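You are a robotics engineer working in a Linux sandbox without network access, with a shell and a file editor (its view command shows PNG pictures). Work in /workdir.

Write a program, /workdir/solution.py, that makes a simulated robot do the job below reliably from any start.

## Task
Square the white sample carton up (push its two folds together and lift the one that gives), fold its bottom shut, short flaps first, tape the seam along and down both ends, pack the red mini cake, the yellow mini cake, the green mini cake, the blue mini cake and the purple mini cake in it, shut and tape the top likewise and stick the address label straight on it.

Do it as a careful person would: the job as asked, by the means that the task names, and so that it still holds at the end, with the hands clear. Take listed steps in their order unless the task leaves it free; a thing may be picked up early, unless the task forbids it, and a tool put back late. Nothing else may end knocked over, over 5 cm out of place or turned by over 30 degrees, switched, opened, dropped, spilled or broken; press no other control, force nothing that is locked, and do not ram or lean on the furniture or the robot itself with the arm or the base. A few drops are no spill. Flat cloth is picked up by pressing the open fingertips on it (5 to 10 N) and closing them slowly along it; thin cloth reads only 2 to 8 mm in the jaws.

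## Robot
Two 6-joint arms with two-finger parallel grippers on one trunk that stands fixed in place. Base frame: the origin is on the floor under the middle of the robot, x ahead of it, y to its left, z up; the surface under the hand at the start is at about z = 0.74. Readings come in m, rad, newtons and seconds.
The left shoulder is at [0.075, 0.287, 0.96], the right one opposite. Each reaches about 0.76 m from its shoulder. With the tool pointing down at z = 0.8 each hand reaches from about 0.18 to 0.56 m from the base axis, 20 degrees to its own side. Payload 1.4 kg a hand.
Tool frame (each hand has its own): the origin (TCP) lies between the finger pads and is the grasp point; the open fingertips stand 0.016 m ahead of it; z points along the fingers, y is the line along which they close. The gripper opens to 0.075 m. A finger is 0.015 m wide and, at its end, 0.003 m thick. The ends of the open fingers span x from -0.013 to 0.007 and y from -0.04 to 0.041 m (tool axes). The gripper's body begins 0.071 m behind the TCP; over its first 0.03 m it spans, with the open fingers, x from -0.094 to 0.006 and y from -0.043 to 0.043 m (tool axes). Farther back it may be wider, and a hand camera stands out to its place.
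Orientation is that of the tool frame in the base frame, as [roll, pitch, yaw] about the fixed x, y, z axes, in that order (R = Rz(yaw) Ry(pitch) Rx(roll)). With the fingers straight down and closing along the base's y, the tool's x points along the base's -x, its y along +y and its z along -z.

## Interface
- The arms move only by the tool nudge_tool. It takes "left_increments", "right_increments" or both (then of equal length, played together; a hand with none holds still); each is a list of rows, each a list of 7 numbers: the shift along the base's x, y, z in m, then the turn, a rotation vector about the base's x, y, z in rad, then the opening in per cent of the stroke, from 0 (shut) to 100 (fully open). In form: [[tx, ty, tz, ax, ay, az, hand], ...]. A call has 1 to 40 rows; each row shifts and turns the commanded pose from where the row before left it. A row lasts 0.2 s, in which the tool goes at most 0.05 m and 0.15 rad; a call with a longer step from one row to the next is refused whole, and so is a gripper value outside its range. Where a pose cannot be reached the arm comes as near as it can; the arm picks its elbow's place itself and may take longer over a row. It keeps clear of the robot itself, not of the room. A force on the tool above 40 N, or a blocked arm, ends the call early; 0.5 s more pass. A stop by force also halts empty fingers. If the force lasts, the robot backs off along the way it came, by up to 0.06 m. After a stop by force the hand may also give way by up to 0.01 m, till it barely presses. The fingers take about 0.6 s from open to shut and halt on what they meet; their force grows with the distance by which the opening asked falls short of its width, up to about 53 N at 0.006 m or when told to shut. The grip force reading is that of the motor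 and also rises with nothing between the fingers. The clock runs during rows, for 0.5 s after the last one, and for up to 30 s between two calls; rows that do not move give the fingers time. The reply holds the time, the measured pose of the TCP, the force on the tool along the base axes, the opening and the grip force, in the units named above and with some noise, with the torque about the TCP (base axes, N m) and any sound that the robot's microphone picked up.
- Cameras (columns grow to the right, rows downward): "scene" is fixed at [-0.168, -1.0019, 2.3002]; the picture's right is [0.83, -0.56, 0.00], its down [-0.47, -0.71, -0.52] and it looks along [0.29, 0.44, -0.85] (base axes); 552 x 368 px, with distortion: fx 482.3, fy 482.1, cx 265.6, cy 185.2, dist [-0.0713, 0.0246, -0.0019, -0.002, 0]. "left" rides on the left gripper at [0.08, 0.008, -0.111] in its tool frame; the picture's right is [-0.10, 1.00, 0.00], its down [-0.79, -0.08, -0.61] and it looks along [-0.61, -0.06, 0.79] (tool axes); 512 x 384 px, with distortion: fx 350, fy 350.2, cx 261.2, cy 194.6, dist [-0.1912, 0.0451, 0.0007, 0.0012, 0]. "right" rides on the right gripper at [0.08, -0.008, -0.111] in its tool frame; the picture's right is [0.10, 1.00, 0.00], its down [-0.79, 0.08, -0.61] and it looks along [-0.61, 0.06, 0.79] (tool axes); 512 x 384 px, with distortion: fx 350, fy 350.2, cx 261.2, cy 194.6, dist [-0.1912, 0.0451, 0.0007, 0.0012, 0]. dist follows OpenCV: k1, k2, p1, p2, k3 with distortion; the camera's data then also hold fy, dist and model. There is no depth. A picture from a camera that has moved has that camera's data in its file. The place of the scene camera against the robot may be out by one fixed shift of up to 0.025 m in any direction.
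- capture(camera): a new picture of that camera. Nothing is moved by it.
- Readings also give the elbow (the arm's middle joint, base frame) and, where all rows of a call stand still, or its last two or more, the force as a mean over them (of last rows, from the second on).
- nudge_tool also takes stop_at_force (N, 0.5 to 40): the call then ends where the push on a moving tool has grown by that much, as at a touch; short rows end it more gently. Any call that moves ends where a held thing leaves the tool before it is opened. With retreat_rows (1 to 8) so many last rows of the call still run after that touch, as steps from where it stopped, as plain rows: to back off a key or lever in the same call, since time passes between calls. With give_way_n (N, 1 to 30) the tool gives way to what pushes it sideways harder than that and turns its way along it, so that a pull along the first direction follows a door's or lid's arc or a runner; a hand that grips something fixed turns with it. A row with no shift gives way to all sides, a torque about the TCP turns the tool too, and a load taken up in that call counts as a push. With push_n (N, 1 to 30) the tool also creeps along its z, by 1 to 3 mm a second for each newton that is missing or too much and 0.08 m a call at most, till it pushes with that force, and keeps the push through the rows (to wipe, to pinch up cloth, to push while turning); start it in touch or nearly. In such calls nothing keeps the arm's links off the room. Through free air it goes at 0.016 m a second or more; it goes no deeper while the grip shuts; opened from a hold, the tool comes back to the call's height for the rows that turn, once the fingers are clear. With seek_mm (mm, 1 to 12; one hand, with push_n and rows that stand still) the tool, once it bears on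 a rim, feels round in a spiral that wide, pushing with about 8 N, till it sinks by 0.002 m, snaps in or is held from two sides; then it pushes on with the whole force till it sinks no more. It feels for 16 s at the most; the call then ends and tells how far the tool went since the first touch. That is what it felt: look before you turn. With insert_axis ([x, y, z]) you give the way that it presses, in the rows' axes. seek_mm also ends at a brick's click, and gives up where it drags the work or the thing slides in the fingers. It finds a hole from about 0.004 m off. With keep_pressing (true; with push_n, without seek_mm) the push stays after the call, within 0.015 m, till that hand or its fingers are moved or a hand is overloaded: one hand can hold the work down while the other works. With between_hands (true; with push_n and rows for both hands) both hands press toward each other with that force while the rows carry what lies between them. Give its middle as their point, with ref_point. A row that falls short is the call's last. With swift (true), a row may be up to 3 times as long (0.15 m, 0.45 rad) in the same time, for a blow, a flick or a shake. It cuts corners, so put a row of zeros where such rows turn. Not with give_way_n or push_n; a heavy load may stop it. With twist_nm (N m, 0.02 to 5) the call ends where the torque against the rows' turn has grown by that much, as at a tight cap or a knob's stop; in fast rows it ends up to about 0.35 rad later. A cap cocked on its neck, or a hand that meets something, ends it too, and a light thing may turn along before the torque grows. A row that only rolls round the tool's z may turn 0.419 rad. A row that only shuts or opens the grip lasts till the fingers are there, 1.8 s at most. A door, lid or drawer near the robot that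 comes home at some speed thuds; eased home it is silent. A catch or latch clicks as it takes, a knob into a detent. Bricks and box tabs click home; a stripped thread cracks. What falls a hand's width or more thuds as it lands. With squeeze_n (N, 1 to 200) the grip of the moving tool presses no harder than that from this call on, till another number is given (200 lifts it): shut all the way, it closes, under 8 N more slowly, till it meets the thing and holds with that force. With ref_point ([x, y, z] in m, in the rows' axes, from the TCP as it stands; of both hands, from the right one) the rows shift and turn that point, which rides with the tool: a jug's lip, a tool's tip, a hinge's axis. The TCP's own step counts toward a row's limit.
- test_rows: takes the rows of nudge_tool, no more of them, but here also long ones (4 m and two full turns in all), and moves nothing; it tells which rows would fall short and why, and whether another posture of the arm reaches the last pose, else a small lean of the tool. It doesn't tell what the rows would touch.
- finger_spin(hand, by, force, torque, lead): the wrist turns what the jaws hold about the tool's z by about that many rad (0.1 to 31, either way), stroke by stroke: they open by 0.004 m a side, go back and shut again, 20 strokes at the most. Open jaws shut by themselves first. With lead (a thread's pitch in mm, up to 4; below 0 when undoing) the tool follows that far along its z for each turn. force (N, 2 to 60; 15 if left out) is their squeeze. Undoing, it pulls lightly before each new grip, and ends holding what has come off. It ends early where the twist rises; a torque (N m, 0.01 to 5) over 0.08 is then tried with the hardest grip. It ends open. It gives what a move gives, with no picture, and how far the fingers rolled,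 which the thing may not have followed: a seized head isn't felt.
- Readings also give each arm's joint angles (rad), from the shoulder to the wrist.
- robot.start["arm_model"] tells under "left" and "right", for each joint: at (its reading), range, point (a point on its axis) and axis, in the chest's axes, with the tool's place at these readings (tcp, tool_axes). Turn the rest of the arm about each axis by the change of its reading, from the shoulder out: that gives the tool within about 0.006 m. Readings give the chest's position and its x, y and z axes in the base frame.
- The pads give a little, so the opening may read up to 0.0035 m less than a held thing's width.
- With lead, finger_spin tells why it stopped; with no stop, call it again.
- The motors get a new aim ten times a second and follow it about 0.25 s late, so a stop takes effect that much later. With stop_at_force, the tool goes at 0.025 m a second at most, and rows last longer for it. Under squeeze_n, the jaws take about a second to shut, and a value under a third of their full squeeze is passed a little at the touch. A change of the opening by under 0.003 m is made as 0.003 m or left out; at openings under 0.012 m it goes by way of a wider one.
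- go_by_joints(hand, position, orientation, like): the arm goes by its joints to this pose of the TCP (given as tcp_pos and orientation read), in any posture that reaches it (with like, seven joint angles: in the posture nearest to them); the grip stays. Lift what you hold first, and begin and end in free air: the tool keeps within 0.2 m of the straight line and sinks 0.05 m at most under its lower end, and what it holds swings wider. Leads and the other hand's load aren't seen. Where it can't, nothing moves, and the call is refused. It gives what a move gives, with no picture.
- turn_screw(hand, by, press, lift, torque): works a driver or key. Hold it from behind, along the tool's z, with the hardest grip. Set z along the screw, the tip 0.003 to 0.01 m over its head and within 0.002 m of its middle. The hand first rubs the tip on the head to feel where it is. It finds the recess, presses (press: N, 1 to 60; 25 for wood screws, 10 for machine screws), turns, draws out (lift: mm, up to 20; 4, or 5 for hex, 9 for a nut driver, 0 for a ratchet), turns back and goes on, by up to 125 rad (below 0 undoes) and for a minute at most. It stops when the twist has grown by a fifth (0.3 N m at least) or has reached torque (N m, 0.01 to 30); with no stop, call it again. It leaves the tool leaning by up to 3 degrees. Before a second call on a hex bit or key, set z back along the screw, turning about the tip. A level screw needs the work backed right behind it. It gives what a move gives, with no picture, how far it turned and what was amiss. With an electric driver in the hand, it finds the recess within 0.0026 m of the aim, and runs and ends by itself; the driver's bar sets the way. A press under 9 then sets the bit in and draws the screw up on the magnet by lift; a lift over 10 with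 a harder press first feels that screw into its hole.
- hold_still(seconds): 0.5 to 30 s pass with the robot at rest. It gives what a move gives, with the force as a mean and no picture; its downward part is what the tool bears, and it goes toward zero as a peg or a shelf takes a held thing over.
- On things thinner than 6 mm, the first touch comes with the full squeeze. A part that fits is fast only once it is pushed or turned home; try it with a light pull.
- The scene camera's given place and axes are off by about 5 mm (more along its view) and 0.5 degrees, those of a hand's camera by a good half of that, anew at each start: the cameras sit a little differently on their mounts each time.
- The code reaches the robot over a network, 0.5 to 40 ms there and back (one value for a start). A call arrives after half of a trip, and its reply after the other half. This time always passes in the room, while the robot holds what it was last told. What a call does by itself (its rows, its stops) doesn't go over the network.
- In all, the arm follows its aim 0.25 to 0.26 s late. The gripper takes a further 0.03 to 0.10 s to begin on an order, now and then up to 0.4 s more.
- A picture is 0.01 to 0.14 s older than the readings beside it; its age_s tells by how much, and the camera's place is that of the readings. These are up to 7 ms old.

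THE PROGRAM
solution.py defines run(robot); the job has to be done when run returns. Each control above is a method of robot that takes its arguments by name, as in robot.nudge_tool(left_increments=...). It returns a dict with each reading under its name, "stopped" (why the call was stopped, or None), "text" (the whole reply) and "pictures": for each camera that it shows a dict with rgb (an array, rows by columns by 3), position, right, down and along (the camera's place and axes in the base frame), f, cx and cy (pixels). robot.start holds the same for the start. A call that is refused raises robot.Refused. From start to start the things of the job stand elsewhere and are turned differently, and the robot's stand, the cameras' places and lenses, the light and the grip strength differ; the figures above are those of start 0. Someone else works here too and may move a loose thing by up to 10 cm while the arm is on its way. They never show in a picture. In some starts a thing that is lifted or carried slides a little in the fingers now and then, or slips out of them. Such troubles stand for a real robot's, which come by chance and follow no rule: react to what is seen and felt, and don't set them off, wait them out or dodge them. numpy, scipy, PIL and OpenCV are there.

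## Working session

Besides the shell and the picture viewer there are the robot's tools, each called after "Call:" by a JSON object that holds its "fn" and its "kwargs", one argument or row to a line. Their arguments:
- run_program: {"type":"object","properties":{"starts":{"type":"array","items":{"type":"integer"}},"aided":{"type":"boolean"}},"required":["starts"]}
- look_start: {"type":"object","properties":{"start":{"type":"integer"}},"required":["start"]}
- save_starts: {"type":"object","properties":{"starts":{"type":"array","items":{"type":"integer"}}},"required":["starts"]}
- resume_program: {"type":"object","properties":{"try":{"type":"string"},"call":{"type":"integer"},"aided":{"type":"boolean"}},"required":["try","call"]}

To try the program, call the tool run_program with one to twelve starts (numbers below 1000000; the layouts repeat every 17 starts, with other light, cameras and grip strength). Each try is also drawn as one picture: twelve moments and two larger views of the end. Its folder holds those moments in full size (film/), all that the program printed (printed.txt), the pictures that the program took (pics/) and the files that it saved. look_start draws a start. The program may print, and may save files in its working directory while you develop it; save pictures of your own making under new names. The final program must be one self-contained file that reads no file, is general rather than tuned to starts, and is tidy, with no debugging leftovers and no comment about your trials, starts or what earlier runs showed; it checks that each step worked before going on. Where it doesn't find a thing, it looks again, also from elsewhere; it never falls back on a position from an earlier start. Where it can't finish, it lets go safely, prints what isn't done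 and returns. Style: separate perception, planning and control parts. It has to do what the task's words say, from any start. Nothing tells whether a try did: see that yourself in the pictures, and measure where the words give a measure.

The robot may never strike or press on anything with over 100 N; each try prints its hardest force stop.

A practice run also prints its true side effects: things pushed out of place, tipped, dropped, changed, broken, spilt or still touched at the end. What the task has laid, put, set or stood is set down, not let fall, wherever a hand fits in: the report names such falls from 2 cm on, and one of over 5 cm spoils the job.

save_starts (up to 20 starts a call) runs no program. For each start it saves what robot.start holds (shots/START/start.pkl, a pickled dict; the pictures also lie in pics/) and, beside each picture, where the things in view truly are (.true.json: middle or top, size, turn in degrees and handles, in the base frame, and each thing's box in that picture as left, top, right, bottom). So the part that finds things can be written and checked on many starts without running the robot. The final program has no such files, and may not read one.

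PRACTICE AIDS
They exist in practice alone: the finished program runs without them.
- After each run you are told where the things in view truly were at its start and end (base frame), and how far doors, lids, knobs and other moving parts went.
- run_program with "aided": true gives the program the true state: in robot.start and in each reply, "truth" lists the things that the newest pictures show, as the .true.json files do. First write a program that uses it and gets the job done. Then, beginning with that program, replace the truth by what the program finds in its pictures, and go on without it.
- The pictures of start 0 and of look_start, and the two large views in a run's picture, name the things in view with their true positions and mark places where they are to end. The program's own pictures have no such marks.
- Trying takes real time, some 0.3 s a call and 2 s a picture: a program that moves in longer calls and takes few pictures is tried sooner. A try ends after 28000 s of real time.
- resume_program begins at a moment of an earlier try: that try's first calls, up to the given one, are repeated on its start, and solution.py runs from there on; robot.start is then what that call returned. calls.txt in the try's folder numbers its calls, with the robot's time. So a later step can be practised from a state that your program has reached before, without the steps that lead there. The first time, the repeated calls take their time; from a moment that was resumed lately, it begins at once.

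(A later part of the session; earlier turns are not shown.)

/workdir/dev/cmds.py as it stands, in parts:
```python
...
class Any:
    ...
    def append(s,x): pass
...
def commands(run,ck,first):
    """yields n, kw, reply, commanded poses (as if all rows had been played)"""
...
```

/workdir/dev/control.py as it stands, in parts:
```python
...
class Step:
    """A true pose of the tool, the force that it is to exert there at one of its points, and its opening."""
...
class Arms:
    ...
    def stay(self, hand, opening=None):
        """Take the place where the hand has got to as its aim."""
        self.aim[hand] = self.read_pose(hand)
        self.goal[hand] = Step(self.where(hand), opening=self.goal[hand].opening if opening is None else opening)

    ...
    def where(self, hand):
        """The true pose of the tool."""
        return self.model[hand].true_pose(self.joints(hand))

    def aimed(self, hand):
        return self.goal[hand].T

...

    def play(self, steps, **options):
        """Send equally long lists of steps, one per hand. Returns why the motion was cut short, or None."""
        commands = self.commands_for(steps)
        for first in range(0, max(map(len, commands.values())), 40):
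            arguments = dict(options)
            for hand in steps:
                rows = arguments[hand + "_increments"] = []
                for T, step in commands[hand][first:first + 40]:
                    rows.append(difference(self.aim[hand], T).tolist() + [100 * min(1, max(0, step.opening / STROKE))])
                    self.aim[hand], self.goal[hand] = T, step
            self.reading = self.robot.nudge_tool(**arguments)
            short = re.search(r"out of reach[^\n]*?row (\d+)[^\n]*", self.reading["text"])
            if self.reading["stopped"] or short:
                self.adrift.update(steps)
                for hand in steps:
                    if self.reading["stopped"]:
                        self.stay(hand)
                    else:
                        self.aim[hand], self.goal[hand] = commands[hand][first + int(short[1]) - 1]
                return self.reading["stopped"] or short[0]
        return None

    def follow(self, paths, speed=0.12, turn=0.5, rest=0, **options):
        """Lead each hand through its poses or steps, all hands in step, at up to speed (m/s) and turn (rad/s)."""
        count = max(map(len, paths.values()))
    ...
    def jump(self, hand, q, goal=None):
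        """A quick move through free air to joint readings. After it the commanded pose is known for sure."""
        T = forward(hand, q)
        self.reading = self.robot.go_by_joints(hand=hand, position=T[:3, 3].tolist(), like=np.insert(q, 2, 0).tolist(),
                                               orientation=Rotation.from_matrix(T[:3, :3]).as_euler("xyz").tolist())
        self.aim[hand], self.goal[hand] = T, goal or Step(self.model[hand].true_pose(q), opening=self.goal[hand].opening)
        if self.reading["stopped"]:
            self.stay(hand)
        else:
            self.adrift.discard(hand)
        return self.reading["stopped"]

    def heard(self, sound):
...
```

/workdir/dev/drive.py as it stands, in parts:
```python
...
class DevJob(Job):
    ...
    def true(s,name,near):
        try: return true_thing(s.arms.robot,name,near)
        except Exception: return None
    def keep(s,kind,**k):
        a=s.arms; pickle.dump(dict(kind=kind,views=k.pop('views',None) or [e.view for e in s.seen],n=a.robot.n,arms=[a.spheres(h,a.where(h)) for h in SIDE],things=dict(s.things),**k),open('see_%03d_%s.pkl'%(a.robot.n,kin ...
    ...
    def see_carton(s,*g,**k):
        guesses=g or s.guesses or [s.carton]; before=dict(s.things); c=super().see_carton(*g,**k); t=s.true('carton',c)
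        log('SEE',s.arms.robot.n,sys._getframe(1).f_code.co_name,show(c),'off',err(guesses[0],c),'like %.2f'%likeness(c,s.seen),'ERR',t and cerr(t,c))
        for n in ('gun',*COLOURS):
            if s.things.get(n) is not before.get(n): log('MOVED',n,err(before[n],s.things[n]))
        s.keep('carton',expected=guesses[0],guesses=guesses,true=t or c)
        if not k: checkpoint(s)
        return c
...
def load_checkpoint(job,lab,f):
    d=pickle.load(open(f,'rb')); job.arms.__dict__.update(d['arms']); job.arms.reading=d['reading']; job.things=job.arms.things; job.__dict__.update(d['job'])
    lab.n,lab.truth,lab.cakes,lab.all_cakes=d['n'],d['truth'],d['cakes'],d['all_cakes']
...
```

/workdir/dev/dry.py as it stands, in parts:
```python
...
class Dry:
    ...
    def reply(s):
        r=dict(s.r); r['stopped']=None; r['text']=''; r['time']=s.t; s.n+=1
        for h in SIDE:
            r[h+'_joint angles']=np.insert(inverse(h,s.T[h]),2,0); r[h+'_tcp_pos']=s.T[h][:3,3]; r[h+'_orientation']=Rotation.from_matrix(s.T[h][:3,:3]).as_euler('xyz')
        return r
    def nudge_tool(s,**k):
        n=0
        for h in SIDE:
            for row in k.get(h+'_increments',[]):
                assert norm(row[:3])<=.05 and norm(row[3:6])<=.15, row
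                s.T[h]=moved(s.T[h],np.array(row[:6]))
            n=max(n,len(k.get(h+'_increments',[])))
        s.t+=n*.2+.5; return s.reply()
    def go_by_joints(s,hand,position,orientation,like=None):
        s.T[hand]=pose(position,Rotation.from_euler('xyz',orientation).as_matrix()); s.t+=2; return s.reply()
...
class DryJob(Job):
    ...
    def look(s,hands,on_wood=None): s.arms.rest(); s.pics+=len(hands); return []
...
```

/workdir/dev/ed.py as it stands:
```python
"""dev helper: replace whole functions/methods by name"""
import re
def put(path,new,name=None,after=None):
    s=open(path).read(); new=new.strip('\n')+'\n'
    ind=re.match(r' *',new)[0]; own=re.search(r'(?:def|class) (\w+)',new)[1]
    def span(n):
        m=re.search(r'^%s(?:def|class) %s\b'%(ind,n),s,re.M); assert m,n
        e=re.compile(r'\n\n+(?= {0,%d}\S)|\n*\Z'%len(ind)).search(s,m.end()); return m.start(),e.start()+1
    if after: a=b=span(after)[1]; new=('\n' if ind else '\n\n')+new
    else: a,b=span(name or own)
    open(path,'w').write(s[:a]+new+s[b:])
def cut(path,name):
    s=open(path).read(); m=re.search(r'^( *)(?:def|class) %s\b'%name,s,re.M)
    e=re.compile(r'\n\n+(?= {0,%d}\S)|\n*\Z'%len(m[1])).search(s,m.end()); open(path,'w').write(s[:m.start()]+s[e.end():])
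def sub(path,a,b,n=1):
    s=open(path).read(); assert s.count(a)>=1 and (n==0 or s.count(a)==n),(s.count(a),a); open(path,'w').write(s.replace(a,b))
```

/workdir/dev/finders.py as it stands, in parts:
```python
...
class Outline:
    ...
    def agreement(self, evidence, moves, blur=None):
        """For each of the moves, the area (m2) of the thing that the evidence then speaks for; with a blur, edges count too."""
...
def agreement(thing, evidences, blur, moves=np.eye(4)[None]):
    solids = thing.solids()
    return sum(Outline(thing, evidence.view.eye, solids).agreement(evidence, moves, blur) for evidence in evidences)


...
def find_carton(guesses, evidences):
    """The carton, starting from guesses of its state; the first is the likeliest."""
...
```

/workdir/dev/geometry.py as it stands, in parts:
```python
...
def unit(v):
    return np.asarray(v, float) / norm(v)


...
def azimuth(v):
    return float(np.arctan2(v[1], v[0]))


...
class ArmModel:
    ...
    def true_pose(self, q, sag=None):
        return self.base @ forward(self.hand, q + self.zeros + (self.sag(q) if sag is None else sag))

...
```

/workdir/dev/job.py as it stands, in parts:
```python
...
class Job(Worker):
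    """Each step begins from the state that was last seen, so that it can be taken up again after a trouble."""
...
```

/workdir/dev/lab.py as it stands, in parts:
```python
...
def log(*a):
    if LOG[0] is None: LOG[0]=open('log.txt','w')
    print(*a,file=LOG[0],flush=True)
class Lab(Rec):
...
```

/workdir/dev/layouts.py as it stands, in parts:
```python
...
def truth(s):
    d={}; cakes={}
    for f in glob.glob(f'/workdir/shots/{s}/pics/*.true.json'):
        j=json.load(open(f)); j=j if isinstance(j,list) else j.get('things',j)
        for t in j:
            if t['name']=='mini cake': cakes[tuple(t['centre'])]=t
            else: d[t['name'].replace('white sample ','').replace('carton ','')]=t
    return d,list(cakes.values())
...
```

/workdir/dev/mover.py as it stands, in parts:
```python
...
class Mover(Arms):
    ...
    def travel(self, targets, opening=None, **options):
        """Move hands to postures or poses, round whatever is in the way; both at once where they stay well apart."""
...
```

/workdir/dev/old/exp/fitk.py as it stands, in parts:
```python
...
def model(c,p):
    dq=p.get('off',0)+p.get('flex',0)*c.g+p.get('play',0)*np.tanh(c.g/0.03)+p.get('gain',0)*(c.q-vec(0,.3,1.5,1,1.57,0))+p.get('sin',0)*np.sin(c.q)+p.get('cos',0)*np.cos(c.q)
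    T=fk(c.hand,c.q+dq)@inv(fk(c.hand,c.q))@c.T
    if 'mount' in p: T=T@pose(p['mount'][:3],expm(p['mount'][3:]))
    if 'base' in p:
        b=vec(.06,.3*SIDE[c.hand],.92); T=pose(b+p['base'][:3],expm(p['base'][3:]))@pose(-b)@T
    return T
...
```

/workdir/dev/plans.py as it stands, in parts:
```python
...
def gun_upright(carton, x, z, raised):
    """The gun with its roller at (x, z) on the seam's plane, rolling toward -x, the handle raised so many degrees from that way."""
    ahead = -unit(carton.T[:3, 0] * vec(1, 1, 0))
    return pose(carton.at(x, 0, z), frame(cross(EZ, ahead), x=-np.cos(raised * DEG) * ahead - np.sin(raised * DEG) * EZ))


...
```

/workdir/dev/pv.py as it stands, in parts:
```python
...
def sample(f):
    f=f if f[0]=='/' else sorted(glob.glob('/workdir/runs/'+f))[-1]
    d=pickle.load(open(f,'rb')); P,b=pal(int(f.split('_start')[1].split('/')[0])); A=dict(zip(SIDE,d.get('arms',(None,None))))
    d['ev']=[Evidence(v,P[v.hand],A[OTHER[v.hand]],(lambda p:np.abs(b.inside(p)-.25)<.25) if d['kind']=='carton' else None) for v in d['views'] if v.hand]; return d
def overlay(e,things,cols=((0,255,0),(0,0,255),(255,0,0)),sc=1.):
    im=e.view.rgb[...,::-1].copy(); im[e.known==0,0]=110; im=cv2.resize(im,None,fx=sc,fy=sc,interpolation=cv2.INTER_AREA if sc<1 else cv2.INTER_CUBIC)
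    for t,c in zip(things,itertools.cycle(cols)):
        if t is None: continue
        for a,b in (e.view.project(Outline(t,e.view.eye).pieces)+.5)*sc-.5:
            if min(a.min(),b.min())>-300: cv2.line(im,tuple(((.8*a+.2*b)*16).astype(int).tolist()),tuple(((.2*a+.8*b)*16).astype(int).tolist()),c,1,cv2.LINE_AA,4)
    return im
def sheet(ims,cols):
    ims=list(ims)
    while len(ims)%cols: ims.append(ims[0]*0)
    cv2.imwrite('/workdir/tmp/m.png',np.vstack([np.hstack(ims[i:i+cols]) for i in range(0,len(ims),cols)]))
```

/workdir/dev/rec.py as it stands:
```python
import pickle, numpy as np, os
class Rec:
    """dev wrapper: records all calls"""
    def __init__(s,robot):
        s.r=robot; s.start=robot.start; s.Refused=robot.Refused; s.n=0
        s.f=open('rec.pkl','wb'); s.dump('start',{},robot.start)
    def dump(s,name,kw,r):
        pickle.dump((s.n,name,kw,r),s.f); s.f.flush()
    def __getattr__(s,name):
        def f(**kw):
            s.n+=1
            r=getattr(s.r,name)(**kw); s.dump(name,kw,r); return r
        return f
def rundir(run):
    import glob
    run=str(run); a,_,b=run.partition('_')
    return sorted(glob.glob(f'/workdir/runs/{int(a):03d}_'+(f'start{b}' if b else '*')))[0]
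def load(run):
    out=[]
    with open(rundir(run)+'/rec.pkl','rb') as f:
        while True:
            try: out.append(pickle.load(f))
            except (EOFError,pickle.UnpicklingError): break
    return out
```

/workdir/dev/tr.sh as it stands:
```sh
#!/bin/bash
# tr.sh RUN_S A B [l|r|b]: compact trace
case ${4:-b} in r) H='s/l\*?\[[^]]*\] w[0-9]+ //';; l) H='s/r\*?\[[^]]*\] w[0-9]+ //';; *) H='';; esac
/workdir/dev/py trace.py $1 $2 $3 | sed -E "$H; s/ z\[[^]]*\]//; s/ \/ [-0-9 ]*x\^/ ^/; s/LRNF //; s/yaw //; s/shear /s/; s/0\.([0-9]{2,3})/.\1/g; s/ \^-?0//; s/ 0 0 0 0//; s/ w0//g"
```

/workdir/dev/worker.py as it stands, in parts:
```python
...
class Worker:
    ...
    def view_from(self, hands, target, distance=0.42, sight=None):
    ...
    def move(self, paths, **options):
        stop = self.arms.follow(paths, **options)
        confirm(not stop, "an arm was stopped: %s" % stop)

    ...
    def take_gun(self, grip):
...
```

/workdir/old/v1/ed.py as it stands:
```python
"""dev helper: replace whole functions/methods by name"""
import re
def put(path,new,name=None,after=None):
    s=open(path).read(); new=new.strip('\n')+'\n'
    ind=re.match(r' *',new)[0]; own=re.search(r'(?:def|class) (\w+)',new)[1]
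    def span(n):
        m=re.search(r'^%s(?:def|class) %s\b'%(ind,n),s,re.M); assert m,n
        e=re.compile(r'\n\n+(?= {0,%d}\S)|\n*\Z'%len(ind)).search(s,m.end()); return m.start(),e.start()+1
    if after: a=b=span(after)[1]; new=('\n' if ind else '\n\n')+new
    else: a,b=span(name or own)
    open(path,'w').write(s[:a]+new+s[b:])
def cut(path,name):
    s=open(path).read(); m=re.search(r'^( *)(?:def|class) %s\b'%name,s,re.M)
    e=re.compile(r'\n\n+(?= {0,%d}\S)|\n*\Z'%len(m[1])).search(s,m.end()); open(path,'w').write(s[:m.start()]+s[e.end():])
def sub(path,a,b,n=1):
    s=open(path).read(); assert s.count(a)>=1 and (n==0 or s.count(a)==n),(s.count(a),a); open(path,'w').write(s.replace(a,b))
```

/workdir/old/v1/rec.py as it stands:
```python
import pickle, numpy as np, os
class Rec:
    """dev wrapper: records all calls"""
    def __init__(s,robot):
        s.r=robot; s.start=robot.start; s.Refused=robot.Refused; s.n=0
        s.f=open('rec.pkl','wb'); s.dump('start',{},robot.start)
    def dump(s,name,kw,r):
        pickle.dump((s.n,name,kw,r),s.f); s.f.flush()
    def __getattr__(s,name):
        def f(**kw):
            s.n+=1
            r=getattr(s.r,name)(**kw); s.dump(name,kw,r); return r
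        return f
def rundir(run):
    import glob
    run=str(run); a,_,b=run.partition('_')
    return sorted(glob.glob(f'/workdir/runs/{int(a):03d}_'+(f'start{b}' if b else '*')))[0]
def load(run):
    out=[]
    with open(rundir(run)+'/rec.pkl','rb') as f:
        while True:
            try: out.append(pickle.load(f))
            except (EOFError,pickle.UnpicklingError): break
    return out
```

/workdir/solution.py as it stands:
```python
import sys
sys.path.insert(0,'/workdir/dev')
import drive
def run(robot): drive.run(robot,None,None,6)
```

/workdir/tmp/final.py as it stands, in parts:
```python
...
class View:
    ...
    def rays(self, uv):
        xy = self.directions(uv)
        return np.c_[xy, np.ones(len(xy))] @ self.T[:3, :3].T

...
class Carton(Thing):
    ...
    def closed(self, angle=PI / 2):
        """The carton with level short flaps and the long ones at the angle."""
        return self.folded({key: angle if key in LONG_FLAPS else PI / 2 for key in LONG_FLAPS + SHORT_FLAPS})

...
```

```bash
cd /workdir/dev; export OMP_NUM_THREADS=1 OPENBLAS_NUM_THREADS=1; ls ../runs/078_start149/ck_2* ../runs/078_start147/ck_2*; cat > /tmp/a.py <<'EOF'
from pv import *
ims=[]
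for run in ('072_start136','073_start143','073_start148','074_start141','074_start151','078_start147','078_start149'):
    ns=[int(l.split()[1]) for l in open('/workdir/runs/%s/log.txt'%run) if 'hold_long_flaps at' in l]
    for n in (ns[0],ns[-1]):
        d=sample('%s/see_%03d_carton*'%(run,n)); e=d['ev'][0]; c=d['things']['carton']
        print(run,n,tf(inv(c.T),e.view.eye),c.T[:3,:3].T@unit(e.view.rays(np.array([[256.,192]]))[0]))
        if run[-3:] in('147','149','143'): ims.append(overlay(e,[c,d['true']]))
sheet(ims,3)
EOF
./py /tmp/a.py
```

```text
../runs/078_start147/ck_229_bottom.pkl
../runs/078_start147/ck_247_bottom.pkl
../runs/078_start147/ck_258_bottom.pkl
../runs/078_start149/ck_219_bottom.pkl
../runs/078_start149/ck_237_bottom.pkl
../runs/078_start149/ck_279_bottom.pkl
../runs/078_start149/ck_296_bottom.pkl
072_start136 268 [-0.211  0.018  0.097] [ 0.952 -0.11  -0.284]
072_start136 694 [-0.207  0.007  0.108] [ 0.93  -0.067 -0.362]
073_start143 234 [-0.216  0.01   0.097] [ 0.956 -0.082 -0.281]
073_start143 711 [-0.219  0.01   0.117] [ 0.905 -0.08  -0.418]
073_start148 276 [-0.214  0.011  0.102] [ 0.952 -0.082 -0.294]
073_start148 757 [-0.211  0.01   0.115] [ 0.922 -0.078 -0.379]
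074_start141 268 [-0.217  0.006  0.103] [ 0.959 -0.077 -0.274]
074_start141 647 [-0.217  0.011  0.104] [ 0.957 -0.077 -0.279]
074_start151 245 [-0.217  0.007  0.101] [ 0.96  -0.081 -0.27 ]
074_start151 584 [-0.216  0.003  0.114] [ 0.931 -0.068 -0.358]
078_start147 267 [-0.209  0.015  0.103] [ 0.958 -0.073 -0.278]
078_start147 758 [-0.208  0.01   0.117] [ 0.925 -0.077 -0.373]
078_start149 245 [-0.22 -0.    0.1 ] [ 0.961 -0.038 -0.275]
078_start149 936 [-0.232  0.006  0.124] [ 0.901 -0.072 -0.427]
```

View /workdir/tmp/m.png

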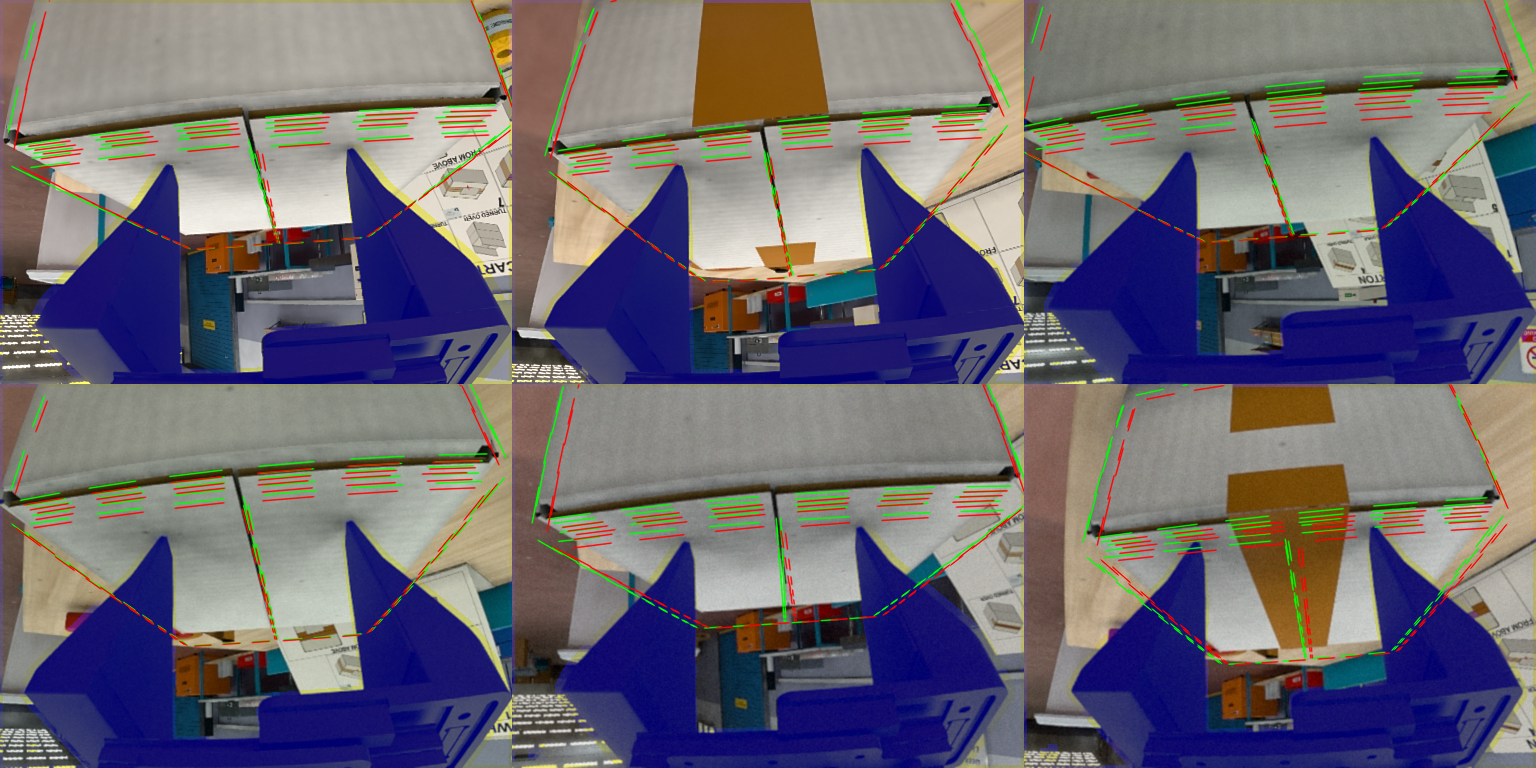

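```bash
cd /workdir/dev; export OMP_NUM_THREADS=1 OPENBLAS_NUM_THREADS=1; cat > /tmp/a.py <<'EOF'
from pv import *
def loc(t,c):
    d=inv(t.T)@c.T; return '%3.0f %3.0f %4.1f'%(d[0,3]*1000,d[1,3]*1000,azimuth(d[:3,0])/DEG)
for run in ('072_start136','073_start143','073_start148','074_start141','074_start151','078_start147','078_start149'):
    L=[l.split() for l in open('/workdir/runs/%s/log.txt'%run) if l.startswith('SEE')]
    for a,b in zip(L,L[1:]):
        if b[2]!='hold_long_flaps': continue
        p=sample('%s/see_%03d_carton*'%(run,int(a[1]))); d=sample('%s/see_%03d_carton*'%(run,int(b[1]))); c=d['things']['carton']; pc=p['things']['carton']
        print(run[-3:],b[1],'moved',loc(p['true'],d['true']),'| before: both',loc(p['true'],pc),'left',loc(p['true'],find_carton([pc],p['ev'][:1])),'| held: both',loc(d['true'],c),'right',loc(d['true'],find_carton([c],d['ev'][1:])),'sh %.1f %.1f'%(c.shear/DEG,d['true'].shear/DEG))
EOF
./py /tmp/a.py; sed -n 1,150p things.py
```

```text
136 268 moved  -0  -0  0.1 | before: both  -3   1 -0.3 left   3   0 -0.3 | held: both  -5   2  1.5 right  -5   2  1.1 sh -1.3 -0.0
136 694 moved  -0   0 -0.0 | before: both   0   2  0.4 left   0   2  0.4 | held: both  -5   3 -0.3 right  -0   3  0.1 sh 0.0 0.0
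143 234 moved   0  -0  0.0 | before: both  -3  -2  0.6 left  -3  -3  0.2 | held: both  -3  -1  0.9 right  -3  -1  0.9 sh 1.3 1.0
143 632 moved  -0   0  0.0 | before: both  -1  -0  0.3 left  -0  -1  0.3 | held: both  -6   0  0.7 right  -1   0  0.3 sh -1.3 -1.0
143 711 moved   0   0 -0.0 | before: both  -1   0  0.3 left  -1   0  0.3 | held: both  -4   1  0.7 right  -3   1  0.7 sh -1.3 -1.0
148 276 moved  -0   0  0.0 | before: both  -1   4 -0.5 left  -0   7  0.6 | held: both  -5   5 -0.9 right  -1   3 -0.5 sh -1.3 -0.0
148 348 moved  -0   0 -0.0 | before: both   0   4  0.2 left   1   3  0.6 | held: both  -2   4  0.6 right  -1   3  0.6 sh -1.3 -0.0
148 757 moved  -0   0  0.0 | before: both  -0   5  0.8 left  19   7  0.0 | held: both  -3   6  0.4 right   2   6  0.4 sh 0.0 0.0
141 268 moved   0  -0  0.1 | before: both   1   1 -1.1 left   2   2 -0.7 | held: both  -1   3 -0.8 right  -0   2 -0.4 sh -1.3 0.1
141 647 moved   0  -0 -0.1 | before: both   1   4 -0.4 left   0   6  0.3 | held: both   0   5  0.4 right   1   6  0.4 sh 0.0 0.1
151 245 moved   0  -1 -0.2 | before: both  -2  -2 -0.0 left   2  -4 -0.0 | held: both  -7  -1  0.6 right  -2  -1  0.2 sh 0.0 0.2
151 584 moved  -0  -0 -0.0 | before: both  -4   1 -0.1 left  -4   3  0.7 | held: both  -5   3 -0.5 right  -3   2  0.7 sh -1.3 -0.2
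147 267 moved   0  -0  0.2 | before: both  -3   3  0.4 left  -3   5  1.5 | held: both  -8   1  0.5 right  -3   1 -0.2 sh -1.3 -0.1
147 333 moved   0   0  0.0 | before: both  -1  -2  0.4 left  -0  -6 -1.5 | held: both  -7  -2  0.4 right  -0  -1  0.0 sh -1.3 -0.2
147 399 moved   0   0  0.0 | before: both  -1  -2  0.0 left  -1  -5 -1.1 | held: both  -5  -2 -1.1 right  -0  -3  0.0 sh -1.3 -0.2
147 758 moved   0   0 -0.0 | before: both  -1  -1 -0.3 left  -2  -2 -0.3 | held: both  -3   1  0.0 right   0   1  0.0 sh 0.0 0.2
149 245 moved  -0  -1 -0.1 | before: both  -4  -6 -0.4 left  -8  -4  0.3 | held: both  -6  -5 -2.3 right  -3  -6 -1.5 sh 0.0 0.8
149 306 moved  -0   0  0.0 | before: both  -4  -8 -1.4 left  -7  -5 -1.4 | held: both  -7  -5 -2.2 right  -6  -7 -1.0 sh -2.7 0.2
149 400 moved  -0  -0  0.1 | before: both  -4  -8 -0.8 left  -5  -9 -1.6 | held: both -10  -2  0.7 right  -7  -2 -0.9 sh -2.7 -0.2
149 794 moved   0   0 -0.0 | before: both  -3  -7 -1.2 left  -5  -5 -1.2 | held: both  -7  -6 -1.2 right  -5  -6 -1.2 sh -1.3 0.2
149 841 moved   0  -0 -0.0 | before: both  -5  -5 -1.8 left  -6  -6 -2.1 | held: both  -8  -4 -1.4 right  -6  -5 -1.0 sh -1.3 -0.2
149 936 moved   0   0 -0.0 | before: both  -7  -6 -0.2 left  -6  -3 -1.4 | held: both  -5  -5 -0.2 right  -6  -5 -0.2 sh -1.3 -0.2
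from planning import *


# =====================================================================================
# The things of the job
# =====================================================================================
LENGTH, WIDTH, HEIGHT, FLAP, CARD = 0.2435, 0.1735, 0.101, 0.086, 0.0035
SHORT_HEIGHT = HEIGHT - 2 * CARD
END, TOP, FLOOR = (LENGTH + CARD) / 2, (HEIGHT + CARD) / 2, (CARD - SHORT_HEIGHT) / 2
LEFT_FLAP, RIGHT_FLAP, NEAR_FLAP, FAR_FLAP = (1, 0, -1), (1, 0, 1), (1, 1, -1), (1, 1, 1)
LONG_FLAPS, SHORT_FLAPS = (NEAR_FLAP, FAR_FLAP), (LEFT_FLAP, RIGHT_FLAP)
FLAT = 88 * DEG


class Thing:
    """Something on the table. Its blocks keep the arms away; its solids say how it looks.
    SIZE is its extent about its MIDDLE, and TURN how far it has to be turned either way to look for it."""
    MIDDLE, SIZE, TURN = vec(0, 0, 0), 0.1, PI

    def __init__(self, T):
        self.T = T

    @property
    def middle(self):
        return tf(self.T, self.MIDDLE)

    def at(self, x, y, z):
        return tf(self.T, (x, y, z))

    def moved_to(self, T):
        twin = copy.copy(self)
        twin.T = T
        return twin


class Carton(Thing):
    """The carton's frame lies in its middle, x along the seam and z through the end that is being worked on.
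    Flaps are named (end, axis, side); their angles count inward from the wall. Shear is what it lacks of being square."""
    SIZE, TURN = 0.25, 80 * DEG

    def __init__(self, T, flaps=None, shear=0.0):
        super().__init__(T)
        self.shear = shear
        self.flaps = dict(flaps or {(end, axis, side): 0.0 for end in (1, -1) for axis in (0, 1) for side in (1, -1)})

    def folded(self, flaps):
        return Carton(self.T, {**self.flaps, **flaps}, self.shear)

    def closed(self, angle=PI / 2):
        """The carton with level short flaps and the long ones at the angle."""
        return self.folded({key: angle if key in LONG_FLAPS else PI / 2 for key in LONG_FLAPS + SHORT_FLAPS})

    def sheared(self, shear):
        """The carton with another shear; a lying one keeps the wall under it in place."""
        return lying_carton(*footing(self), shear, self.flaps) if self.lies else Carton(self.T, self.flaps, shear)

    @property
    def lies(self):
        return abs(self.T[2, 2]) < 0.5

    @property
    def shut(self):
        return min(self.flaps[key] for key in LONG_FLAPS) > 75 * DEG

    @property
    def gapes(self):
        """Whether the opening is square and the long flaps lean well away from it."""
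        return max(self.flaps[key] for key in LONG_FLAPS) < -12 * DEG and abs(self.shear) < 5 * DEG

    @property
    def gap(self):
        """Where the free edges of the long flaps stand, across the seam."""
        return [key[2] * (WIDTH / 2 - FLAP * np.sin(self.flaps[key])) for key in LONG_FLAPS]

    @property
    def traps_short_flaps(self):
        return min(self.flaps[key] for key in SHORT_FLAPS) > 68 * DEG and self.flaps[FAR_FLAP] > 28 * DEG

    def other_end(self):
        """The same carton with its frame turned to the other end."""
        flaps = {(-end, axis, -side if axis else side): angle for (end, axis, side), angle in self.flaps.items()}
        return Carton(self.T @ pose(R=rx(PI)), flaps, -self.shear)

    def hinge(self, end, axis, side):
        """Frame on a flap's crease: x outward, z along the wall toward the flap."""
        skew = rz(-self.shear)
        if axis:
            middle, outward = skew[:, 1] * WIDTH / 2 * side + end * HEIGHT / 2 * EZ, side * EY
        else:
            middle, outward = EX * LENGTH / 2 * side + end * SHORT_HEIGHT / 2 * EZ, side * skew[:, 0]
        return self.T @ pose(middle, frame(end * EZ, x=outward))

    def flap(self, key, angle=None):
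        """The crease's frame, turned inward with its flap."""
        return self.hinge(*key) @ pose(R=ry(-(self.flaps[key] if angle is None else angle)))

    def blocks(self, without=(), without_walls=(), trim=0.0):
        blocks = []
        for key in self.flaps:
            half, height = (WIDTH, LENGTH)[key[1]] / 2 - trim, (SHORT_HEIGHT, HEIGHT)[key[1]]
            if key[0] == 1 and key not in without_walls:
                blocks.append(Block(self.hinge(*key), (-CARD / 2, CARD / 2), (-half, half), (-height, 0), "white"))
            if key not in without:
                blocks.append(Block(self.flap(key), (-CARD / 2, CARD / 2), (2 * trim - half, half - 2 * trim), (trim, FLAP), "white"))
        return blocks

    def solids(self):
        return self.blocks(trim=0.002)

    def points(self):
        """Points on the outlines of the walls and flaps."""
        outline = np.array([(0, y, z) for y in np.linspace(-1, 1, 7) for z in (-1, 0, 1)])
        return np.concatenate([tf(block.T, outline * block.half) for block in self.blocks()])


def on_table(place, yaw=0.0, height=0.0):
    return pose((place[0], place[1], TABLE_Z + height), rz(yaw))


def lying(yaw):
    """Axes of a carton that lies on a long wall with its working end toward the robot."""
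    return rz(yaw) @ rx(PI / 2)


def lying_carton(place, yaw, shear, flaps=None):
    """A carton on its long wall, the middle of that wall at the place."""
    middle = vec(np.sin(shear) * WIDTH / 2, CARD / 2 + max(0.003, np.cos(shear) * WIDTH / 2), 0)
    return Carton(pose((place[0], place[1], TABLE_Z), lying(yaw)) @ pose(middle), flaps, shear)


def footing(carton):
    """Place and yaw of the wall on which a carton lies."""
    return carton.at(-np.sin(carton.shear) * WIDTH / 2, 0, 0)[:2], azimuth(carton.T[:3, 0])


def ready_to_pack(site):
    """A carton that stands on its shut bottom with its long flaps spread."""
    return Carton(site @ pose(TOP * EZ, rx(PI))).closed().other_end().folded({key: -25 * DEG for key in LONG_FLAPS})


class Gun(Thing):
    """The tape gun's frame lies in its roller, x from the handle to the roller, y toward the roll and z along the roller."""
    MASS, CENTRE, MIDDLE = 0.42, vec(-0.125, 0.045, 0), vec(-0.1415, 0.0505, 0)
    ROLLER, HALF_WIDTH, SIZE, THICKNESS = 0.012, 0.029, 0.16, 0.012
    BALLS = np.vstack([balls((0, 0, -0.015), (0, 0, 0.015), 0.015, 2), balls((-0.03, 0.012, 0), (-0.055, 0.015, 0), 0.027, 2),
                       [np.r_[vec(-0.1045, 0.059, 0) + 0.031 * heading(a), 0.029] for a in np.arange(8) * PI / 4],
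                       balls((-0.15, 0.005, -0.011), (-0.15, 0.09, -0.011), 0.018, 3), balls((-0.17, 0.032, 0), (-0.283, 0.032, 0), 0.017, 5)])

    @classmethod
    def lying_at(cls, place, yaw):
```

```bash
cd /workdir/dev; export OMP_NUM_THREADS=1 OPENBLAS_NUM_THREADS=1; mkdir -p old/v078; cp *.py old/v078/; cat > /tmp/a.py <<'EOF'
from pv import *
for run in ('073_start143','073_start148','074_start151','078_start147','078_start149'):
    L=[l.split() for l in open('/workdir/runs/%s/log.txt'%run) if l.startswith('SEE')]
    for a,b in zip(L,L[1:]):
        if b[2]!='hold_long_flaps': continue
        p=sample('%s/see_%03d_carton*'%(run,int(a[1]))); d=sample('%s/see_%03d_carton*'%(run,int(b[1]))); pc=p['things']['carton']; ev=d['ev'][:1]
        print(run[-3:],b[1],find_carton([pc.closed(),pc.closed(60*DEG)],ev).shut,'%.3f %.3f'%(agreement(pc.closed(),ev,4),agreement(pc,ev,4)),np.array(pc.gap))
EOF
./py /tmp/a.py
cat > x6.py <<'EOF'
from drive import *
def hover(job):
    arms,carton=job.arms,job.carton
    job.take_gun(TAPING_GRIP)
    for x,z,r,aim,sight,dist in ((.05,.05,118,(END+.03,0,TOP+.06),(1,0,-.8),.42),(.05,.05,118,(END+.03,0,TOP+.05),(1,0,-1.3),.38),(.04,.08,110,(END+.04,0,TOP+.09),(1,0,-.6),.42)):
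        arms.travel({'right':gun_upright(carton,WALL_RUN+x,TOP+z,r)@TAPING_GRIP},speed=.15,turn=.5)
        job.view_from(['left'],carton.at(*aim),dist,carton.T[:3,:3]@vec(*sight))
        job.look(['left']); print(tf(inv(carton.T)@arms.aimed('left'),(.08,0,-.111)))
        if isinstance(job,DevJob): job.keep('sight',expected=Gun(arms.where('right')@inv(TAPING_GRIP)),true=job.true('carton',carton),gun=dict(arms.robot.truth['red tape gun']))
def run(robot,ck):
    lab=Lab(robot)
    class S: start=pickle.load(open(ck,'rb'))['reading']
    job=DevJob(S); job.arms.robot=lab; load_checkpoint(job,lab,ck); job.see_carton(); hover(job)
if __name__=='__main__':
    import dry
    Job.close=hover; dry.dry('/workdir/runs/078_start149/ck_237_bottom.pkl','bottom')
EOF
./py x6.py; printf "import sys\nsys.path.insert(0,'/workdir/dev')\nimport x6\ndef run(robot): x6.run(robot,'/workdir/runs/078_start149/ck_296_bottom.pkl')\n" > ../solution.py; ./tr.sh 78_149 258 270 r | cut -c1-220
```

```text
/tmp/a.py:7: DeprecationWarning: Conversion of an array with ndim > 0 to a scalar is deprecated, and will error in future. Ensure you extract a single element from your array before performing this operation. (Deprecated NumPy 1.25.)
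  print(run[-3:],b[1],find_carton([pc.closed(),pc.closed(60*DEG)],ev).shut,'%.3f %.3f'%(agreement(pc.closed(),ev,4),agreement(pc,ev,4)),np.array(pc.gap))
143 234 True 0.044 0.051 [-0.017  0.023]
143 632 False 0.050 0.057 [-0.017  0.021]
143 711 True 0.048 0.048 [-0.001  0.001]
148 276 False 0.049 0.051 [-0.019  0.023]
148 348 True 0.042 0.042 [-0.001  0.001]
148 757 True 0.053 0.056 [-0.021  0.021]
151 245 False 0.042 0.046 [-0.019  0.023]
151 584 False 0.052 0.056 [-0.019  0.027]
147 267 False 0.043 0.045 [-0.017  0.025]
147 333 True 0.035 0.035 [-0.001  0.001]
147 399 True 0.035 0.035 [-0.001  0.001]
147 758 False 0.049 0.051 [-0.019  0.025]
149 245 False 0.040 0.044 [-0.017  0.023]
149 306 True 0.041 0.050 [-0.014  0.015]
149 400 True 0.040 0.040 [-0.001  0.001]
149 794 False 0.046 0.050 [-0.016  0.021]
149 841 True 0.053 0.059 [-0.015  0.017]
149 936 True 0.040 0.040 [-0.001  0.001]
[-0.235  0.024  0.269]
[-0.142  0.116  0.311]
[-0.217  0.023  0.319]
bottom      28s cpu 0.5 take the tape gun 0.10
258 r*[493 -627 755] w50 [.449 -.219 .876] -56.3 s0.8 90 90 90 90
259 r*[490 -625 748] w50 [.449 -.219 .876] -56.3 s0.8 90 90 90 90
260 r*[490 -625 746] w22 [.449 -.219 .876] -56.3 s0.8 90 90 90 90
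261 r*[504 -626 813] [.457 -.23 .876] -56.6 s0.7 89 89 73 75 stopped in row 6 (right hand): the held thing left the tool; the commanded pose is now the measured one
263 r*[519 -628 830] [.457 -.23 .876] -56.6 s0.7 89 89 73 75
264 r[519 -628 829] [.458 -.231 .876] -56.7 s-0.2 88 88 52 53
265 r[519 -628 829] [.458 -.231 .876] -56.7 s-0.2 88 88 52 53
266 r[519 -628 829] [.458 -.231 .876] -56.7 s-0.2 88 88 52 53
267 r[519 -628 829] [.458 -.231 .876] -56.7 s-0.2 88 88 52 53
268 r*[533 -629 848] [.458 -.231 .876] -56.7 s-0.2 88 88 52 53
269 r*[533 -629 852] w35 [.458 -.231 .876] -56.7 s-0.2 88 88 52 53
270 r*[503 -629 870] w35 [.458 -.231 .876] -56.7 s-0.2 88 88 52 53
```

```bash
cd /workdir/dev; export OMP_NUM_THREADS=1 OPENBLAS_NUM_THREADS=1; cat > /tmp/a.py <<'EOF'
from drive import *
from rec import load, rundir
for n,name,kw,r in load('78_149'):
    if 241<=n<=243 or 259<=n<=276:
        if 'left_tcp_pos' not in r: continue
        g=[t for t in r.get('truth',[]) if 'gun' in t['name']]
        print(n,name[:5],*['%s%s'%(h[0],np.sum(kw[h+'_increments'],0)[:3]) for h in SIDE if h+'_increments' in kw],'L',r['left_tcp_pos'],r['left_contact_force'],'R w%.4f f%.0f'%(r['right_grip_width'],r['right_grip_force']),g and (g[0]['centre'],g[0]['yaw'],g[0]['tilt']))
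EOF
./py /tmp/a.py
```

```text
241 nudge l[-0.045  0.054 -0.16 ] L [0.4008, -0.1405, 0.9389] [-2.5, 2.4, 12.5] R w0.0749 f0 []
242 nudge r[ 0.003  0.003 -0.   ] L [0.3999, -0.1416, 0.9391] [0.1, -0.4, 14.5] R w0.0749 f0 []
243 hold_ L [0.3999, -0.1416, 0.9391] [0.5, -0.2, 13.2] R w0.0749 f0 []
259 nudge r[-0.002  0.001 -0.007] L [0.3998, -0.1416, 0.939] [0.1, 1.5, 12.7] R w0.0503 f0 ([0.534, -0.593, 0.769], 23.0, 0)
260 nudge r[0. 0. 0.] L [0.3998, -0.1417, 0.939] [-0.1, 0.2, 13.8] R w0.0219 f54 ([0.534, -0.591, 0.769], 23.0, 0)
261 nudge r[ 0.017 -0.003  0.084] L [0.4095, -0.1547, 0.957] [-0.7, 0.8, 0.6] R w0.0000 f42 ([0.528, -0.605, 0.769], 26.0, 0)
263 nudge r[ 0.015 -0.002  0.027] L [0.4096, -0.1547, 0.9572] [-0.9, 1.3, 0.7] R w0.0000 f42 ([0.528, -0.605, 0.769], 26.0, 0)
264 nudge l[ 0.049 -0.067  0.102] L [0.4473, -0.2051, 1.0425] [3.1, -4.7, 3.2] R w0.0000 f41 ([0.528, -0.605, 0.769], 26.0, 0)
265 nudge l[ 0.039 -0.05   0.087] L [0.4861, -0.2562, 1.1333] [-0.8, -0.9, 1.5] R w0.0000 f42 ([0.528, -0.605, 0.769], 26.0, 0)
266 nudge l[-0.054  0.073 -0.043] L [0.4353, -0.1894, 1.0805] [6.0, -7.6, 3.7] R w0.0000 f42 ([0.528, -0.605, 0.769], 26.0, 0)
267 nudge l[-0.004  0.006  0.072] L [0.4291, -0.1797, 1.1486] [-1.2, 3.1, 0.0] R w0.0000 f42 ([0.528, -0.605, 0.769], 26.0, 0)
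268 nudge r[ 0.012 -0.001  0.019] L [0.4296, -0.1807, 1.1446] [-1.4, 2.6, -0.8] R w0.0000 f41 ([0.528, -0.605, 0.769], 26.0, 0)
269 nudge r[-0.002  0.001 -0.008] L [0.4291, -0.1801, 1.1473] [-1.8, 2.1, -0.6] R w0.0350 f0 ([0.528, -0.605, 0.769], 26.0, 0)
270 nudge r[-0.027 -0.002  0.029] L [0.4292, -0.18, 1.1483] [-1.7, 2.0, 0.0] R w0.0350 f0 ([0.528, -0.605, 0.769], 26.0, 0)
271 nudge l[-0.123  0.54   0.003] r[-0.257  0.192  0.163] L [0.3079, 0.3567, 1.147] [2.0, -0.6, 3.3] R w0.0350 f0 []
272 go_by L [0.3079, 0.3566, 1.1471] [1.3, -1.2, 2.7] R w0.0350 f0 []
273 go_by L [0.2696, 0.4139, 1.081] [0.7, -0.6, 1.2] R w0.0350 f0 []
274 nudge l[ 0.  0. -0.] L [0.2694, 0.4141, 1.081] [0.2, 0.4, 0.4] R w0.0350 f0 []
275 nudge r[-0.  0.  0.] L [0.2694, 0.4141, 1.081] [1.0, -0.3, 1.4] R w0.0750 f0 []
276 nudge l[ 0.058 -0.429 -0.028] r[0.06  0.119 0.029] L [0.3233, -0.0146, 1.0475] [-1.1, 1.2, 0.0] R w0.0750 f0 []
```

```bash
cd /workdir/dev; cat > /tmp/a.py <<'EOF'
from ed import *
sub('control.py','''            self.reading = self.robot.nudge_tool(**arguments)
            short = re.search(r"out of reach[^\\n]*?row (\\d+)[^\\n]*", self.reading["text"])
            if self.reading["stopped"] or short:
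                self.adrift.update(steps)
                for hand in steps:
                    if self.reading["stopped"]:
                        self.stay(hand)
                    else:
                        self.aim[hand], self.goal[hand] = commands[hand][first + int(short[1]) - 1]
                return self.reading["stopped"] or short[0]
        return None
''','''            if self.was_stopped(self.robot.nudge_tool(**arguments)):
                return self.reading["stopped"]
            short = re.search(r"out of reach[^\\n]*?row (\\d+)[^\\n]*", self.reading["text"])
            if short:
                self.adrift.update(steps)
                for hand in steps:
                    self.aim[hand], self.goal[hand] = commands[hand][first + int(short[1]) - 1]
                return short[0]
        return None
''',1)
sub('control.py','''    def play(self, steps, **options):''','''    def was_stopped(self, reply):
        """Take in the reply to a move. A stop makes both hands stay where they are."""
        self.reading = reply
        for hand in SIDE if reply["stopped"] else ():
            self.stay(hand)
            self.adrift.add(hand)
        return reply["stopped"]

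    def play(self, steps, **options):''',1)
sub('control.py','''        self.reading = self.robot.go_by_joints(hand=hand, position=T[:3, 3].tolist(), like=np.insert(q, 2, 0).tolist(),
                                               orientation=Rotation.from_matrix(T[:3, :3]).as_euler("xyz").tolist())
        self.aim[hand], self.goal[hand] = T, goal or Step(self.model[hand].true_pose(q), opening=self.goal[hand].opening)
        if self.reading["stopped"]:
            self.stay(hand)
        else:
            self.adrift.discard(hand)
        return self.reading["stopped"]
''','''        reply = self.robot.go_by_joints(hand=hand, position=T[:3, 3].tolist(), like=np.insert(q, 2, 0).tolist(),
                                        orientation=Rotation.from_matrix(T[:3, :3]).as_euler("xyz").tolist())
        self.aim[hand], self.goal[hand] = T, goal or Step(self.model[hand].true_pose(q), opening=self.goal[hand].opening)
        self.adrift.discard(hand)
        return self.was_stopped(reply)
''',1)
EOF
./py /tmp/a.py; ./py x6.py | tail -1; sed -i 's/ck_296/ck_237/' ../solution.py; cat ../solution.py
```

```text
bottom      28s cpu 0.6 take the tape gun 0.10
import sys
sys.path.insert(0,'/workdir/dev')
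import x6
def run(robot): x6.run(robot,'/workdir/runs/078_start149/ck_237_bottom.pkl')
```

Call:
{"fn": "resume_program", "kwargs": {
  "try": "078_start149",
  "call": 237,
  "aided": true
}}

```text
start 149: the program crashed; ended at 446 s after 16 calls; force stops 0; side effects: none; picture: runs/079_start149/film.png
truly, at the start (base frame, m): white sample carton middle [0.473, -0.188, 0.742], turned -48.0 degrees; mini cake middle [0.328, 0.249, 0.76], turned -118.0 degrees; white sample carton inside top [0.44, -0.218, 0.828], turned -48.0 degrees; mini cake middle [0.347, 0.112, 0.76], turned -173.0 degrees; mini cake middle [0.371, -0.016, 0.76], turned -100.0 degrees; mini cake middle [0.434, 0.143, 0.76], turned -108.0 degrees; mini cake middle [0.534, 0.058, 0.76], turned 6.0 degrees; address label middle [0.604, 0.176, 0.815], turned -66.0 degrees; white sample carton left bottom flap middle [0.383, -0.222, 0.749], turned to 0.0 degrees (shut 90.0, open 0.0); white sample carton left wall middle [0.45, -0.162, 0.749], turned to 2.0 degrees (shut 90.0, open 0.0); white sample carton front bottom flap middle [0.403, -0.251, 0.742], turned to 0.0 degrees (shut 90.0, open 0.0); white sample carton left top flap middle [0.516, -0.101, 0.749], turned to 0.0 degrees (shut 90.0, open 0.0); white sample carton front top flap middle [0.543, -0.125, 0.742], turned to 0.0 degrees (shut 90.0, open 0.0); label feeder middle [0.627, 0.187, 0.777], turned -66.0 degrees; white sample carton back bottom flap middle [0.517, -0.377, 0.752], turned to 0.0 degrees (shut 90.0, open 0.0); white sample carton back wall middle [0.587, -0.314, 0.752], turned to 178.0 degrees (shut 90.0, open 0.0)
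truly, at the end (base frame, m): white sample carton middle [0.376, -0.266, 0.876], turned -56.0 degrees; mini cake middle [0.328, 0.249, 0.76], turned -118.0 degrees; white sample carton inside top [0.448, -0.218, 0.921], turned -56.0 degrees; mini cake middle [0.347, 0.112, 0.76], turned -173.0 degrees; mini cake middle [0.423, 0.227, 0.76], turned -40.0 degrees; mini cake middle [0.434, 0.143, 0.76], turned -108.0 degrees; mini cake middle [0.534, 0.058, 0.76], turned 6.0 degrees; address label middle [0.604, 0.176, 0.815], turned -66.0 degrees; red tape gun middle [0.531, -0.607, 0.769], turned 23.0 degrees; white sample carton left bottom flap middle [0.405, -0.153, 0.925], turned to 88.1 degrees (shut 90.0, open 0.0); white sample carton left wall middle [0.382, -0.117, 0.876], turned to 89.1 degrees (shut 90.0, open 0.0); white sample carton back bottom flap middle [0.496, -0.189, 0.957], turned to 46.6 degrees (shut 90.0, open 0.0); white sample carton front bottom flap middle [0.404, -0.247, 0.954], turned to 51.9 degrees (shut 90.0, open 0.0); white sample carton back wall middle [0.522, -0.171, 0.876], turned to 90.9 degrees (shut 90.0, open 0.0); white sample carton left top flap middle [0.382, -0.117, 0.787], turned to 0.0 degrees (shut 90.0, open 0.0); white sample carton right wall middle [0.517, -0.32, 0.876], turned to 89.1 degrees (shut 90.0, open 0.0)
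truly, parts that move: white sample carton left bottom flap turns from 90 (shut) to 0 (open) degrees: 0 at the start, 0 to 101.8 on the way, 88.1 at the end; white sample carton left wall turns from 90 (shut) to 0 (open) degrees: 2 at the start, 2 to 135 on the way, 89.1 at the end; white sample carton front bottom flap turns from 90 (shut) to 0 (open) degrees: 0 at the start, -53.8 to 90.3 on the way, 51.9 at the end; white sample carton left top flap turns from 90 (shut) to 0 (open) degrees: 0 at the start, 0 to 0 on the way, 0 at the end; white sample carton front top flap turns from 90 (shut) to 0 (open) degrees: 0 at the start, -0.9 to 4.2 on the way, 0 at the end; white sample carton back bottom flap turns from 90 (shut) to 0 (open) degrees: 0 at the start, -51.2 to 90.3 on the way, 46.6 at the end; white sample carton back wall turns from 90 (shut) to 0 (open) degrees: 178 at the start, 45 to 178 on the way, 90.9 at the end; white sample carton back top flap turns from 90 (shut) to 0 (open) degrees: 0 at the start, 0 to 3.8 on the way, 1.1 at the end
Traceback (most recent call last):
  File "solution.py", line 4, in run
    def run(robot): x6.run(robot,'/workdir/runs/078_start149/ck_237_bottom.pkl')
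                    ~~~~~~^^^^^^^^^^^^^^^^^^^^^^^^^^^^^^^^^^^^^^^^^^^^^^^^^^^^^^
  File "/workdir/dev/x6.py", line 13, in run
    job=DevJob(S); job.arms.robot=lab; load_checkpoint(job,lab,ck); job.see_carton(); hover(job)
                                                                                      ~~~~~^^^^^
  File "/workdir/dev/x6.py", line 4, in hover
    job.take_gun(TAPING_GRIP)
    ~~~~~~~~~~~~^^^^^^^^^^^^^
  File "/workdir/dev/worker.py", line 235, in take_gun
    self.lift("right", "gun", grip, 0.05, 0.05)
    ~~~~~~~~~^^^^^^^^^^^^^^^^^^^^^^^^^^^^^^^^^^
  File "/workdir/dev/drive.py", line 86, in lift
    log('LIFT',s.arms.robot.n,hand,name,'width %.4f'%s.arms.width(hand)); super().lift(hand,name,*a)
                                                                          ~~~~~~~~~~~~^^^^^^^^^^^^^^
  File "/workdir/dev/worker.py", line 183, in lift
    self.go(hand, raised(thing.T @ grip, height), speed=speed)
    ~~~~~~~^^^^^^^^^^^^^^^^^^^^^^^^^^^^^^^^^^^^^^^^^^^^^^^^^^^
  File "/workdir/dev/worker.py", line 133, in go
    self.move({hand: path}, **options)
    ~~~~~~~~~^^^^^^^^^^^^^^^^^^^^^^^^^
  File "/workdir/dev/worker.py", line 130, in move
    confirm(not stop, "an arm was stopped: %s" % stop)
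    ~~~~~~~^^^^^^^^^^^^^^^^^^^^^^^^^^^^^^^^^^^^^^^^^^^
  File "/workdir/dev/worker.py", line 21, in confirm
    raise Failure(otherwise)
geometry.Failure: an arm was stopped: stopped in row 6 (right hand): the held thing left the tool; the commanded pose is now the measured one
```

```bash
cd /workdir/dev; sed -i 's/job.see_carton(); hover(job)/job.see_carton(); job.attempt(lambda: hover(job))/' x6.py
```

```text
(no output)
```

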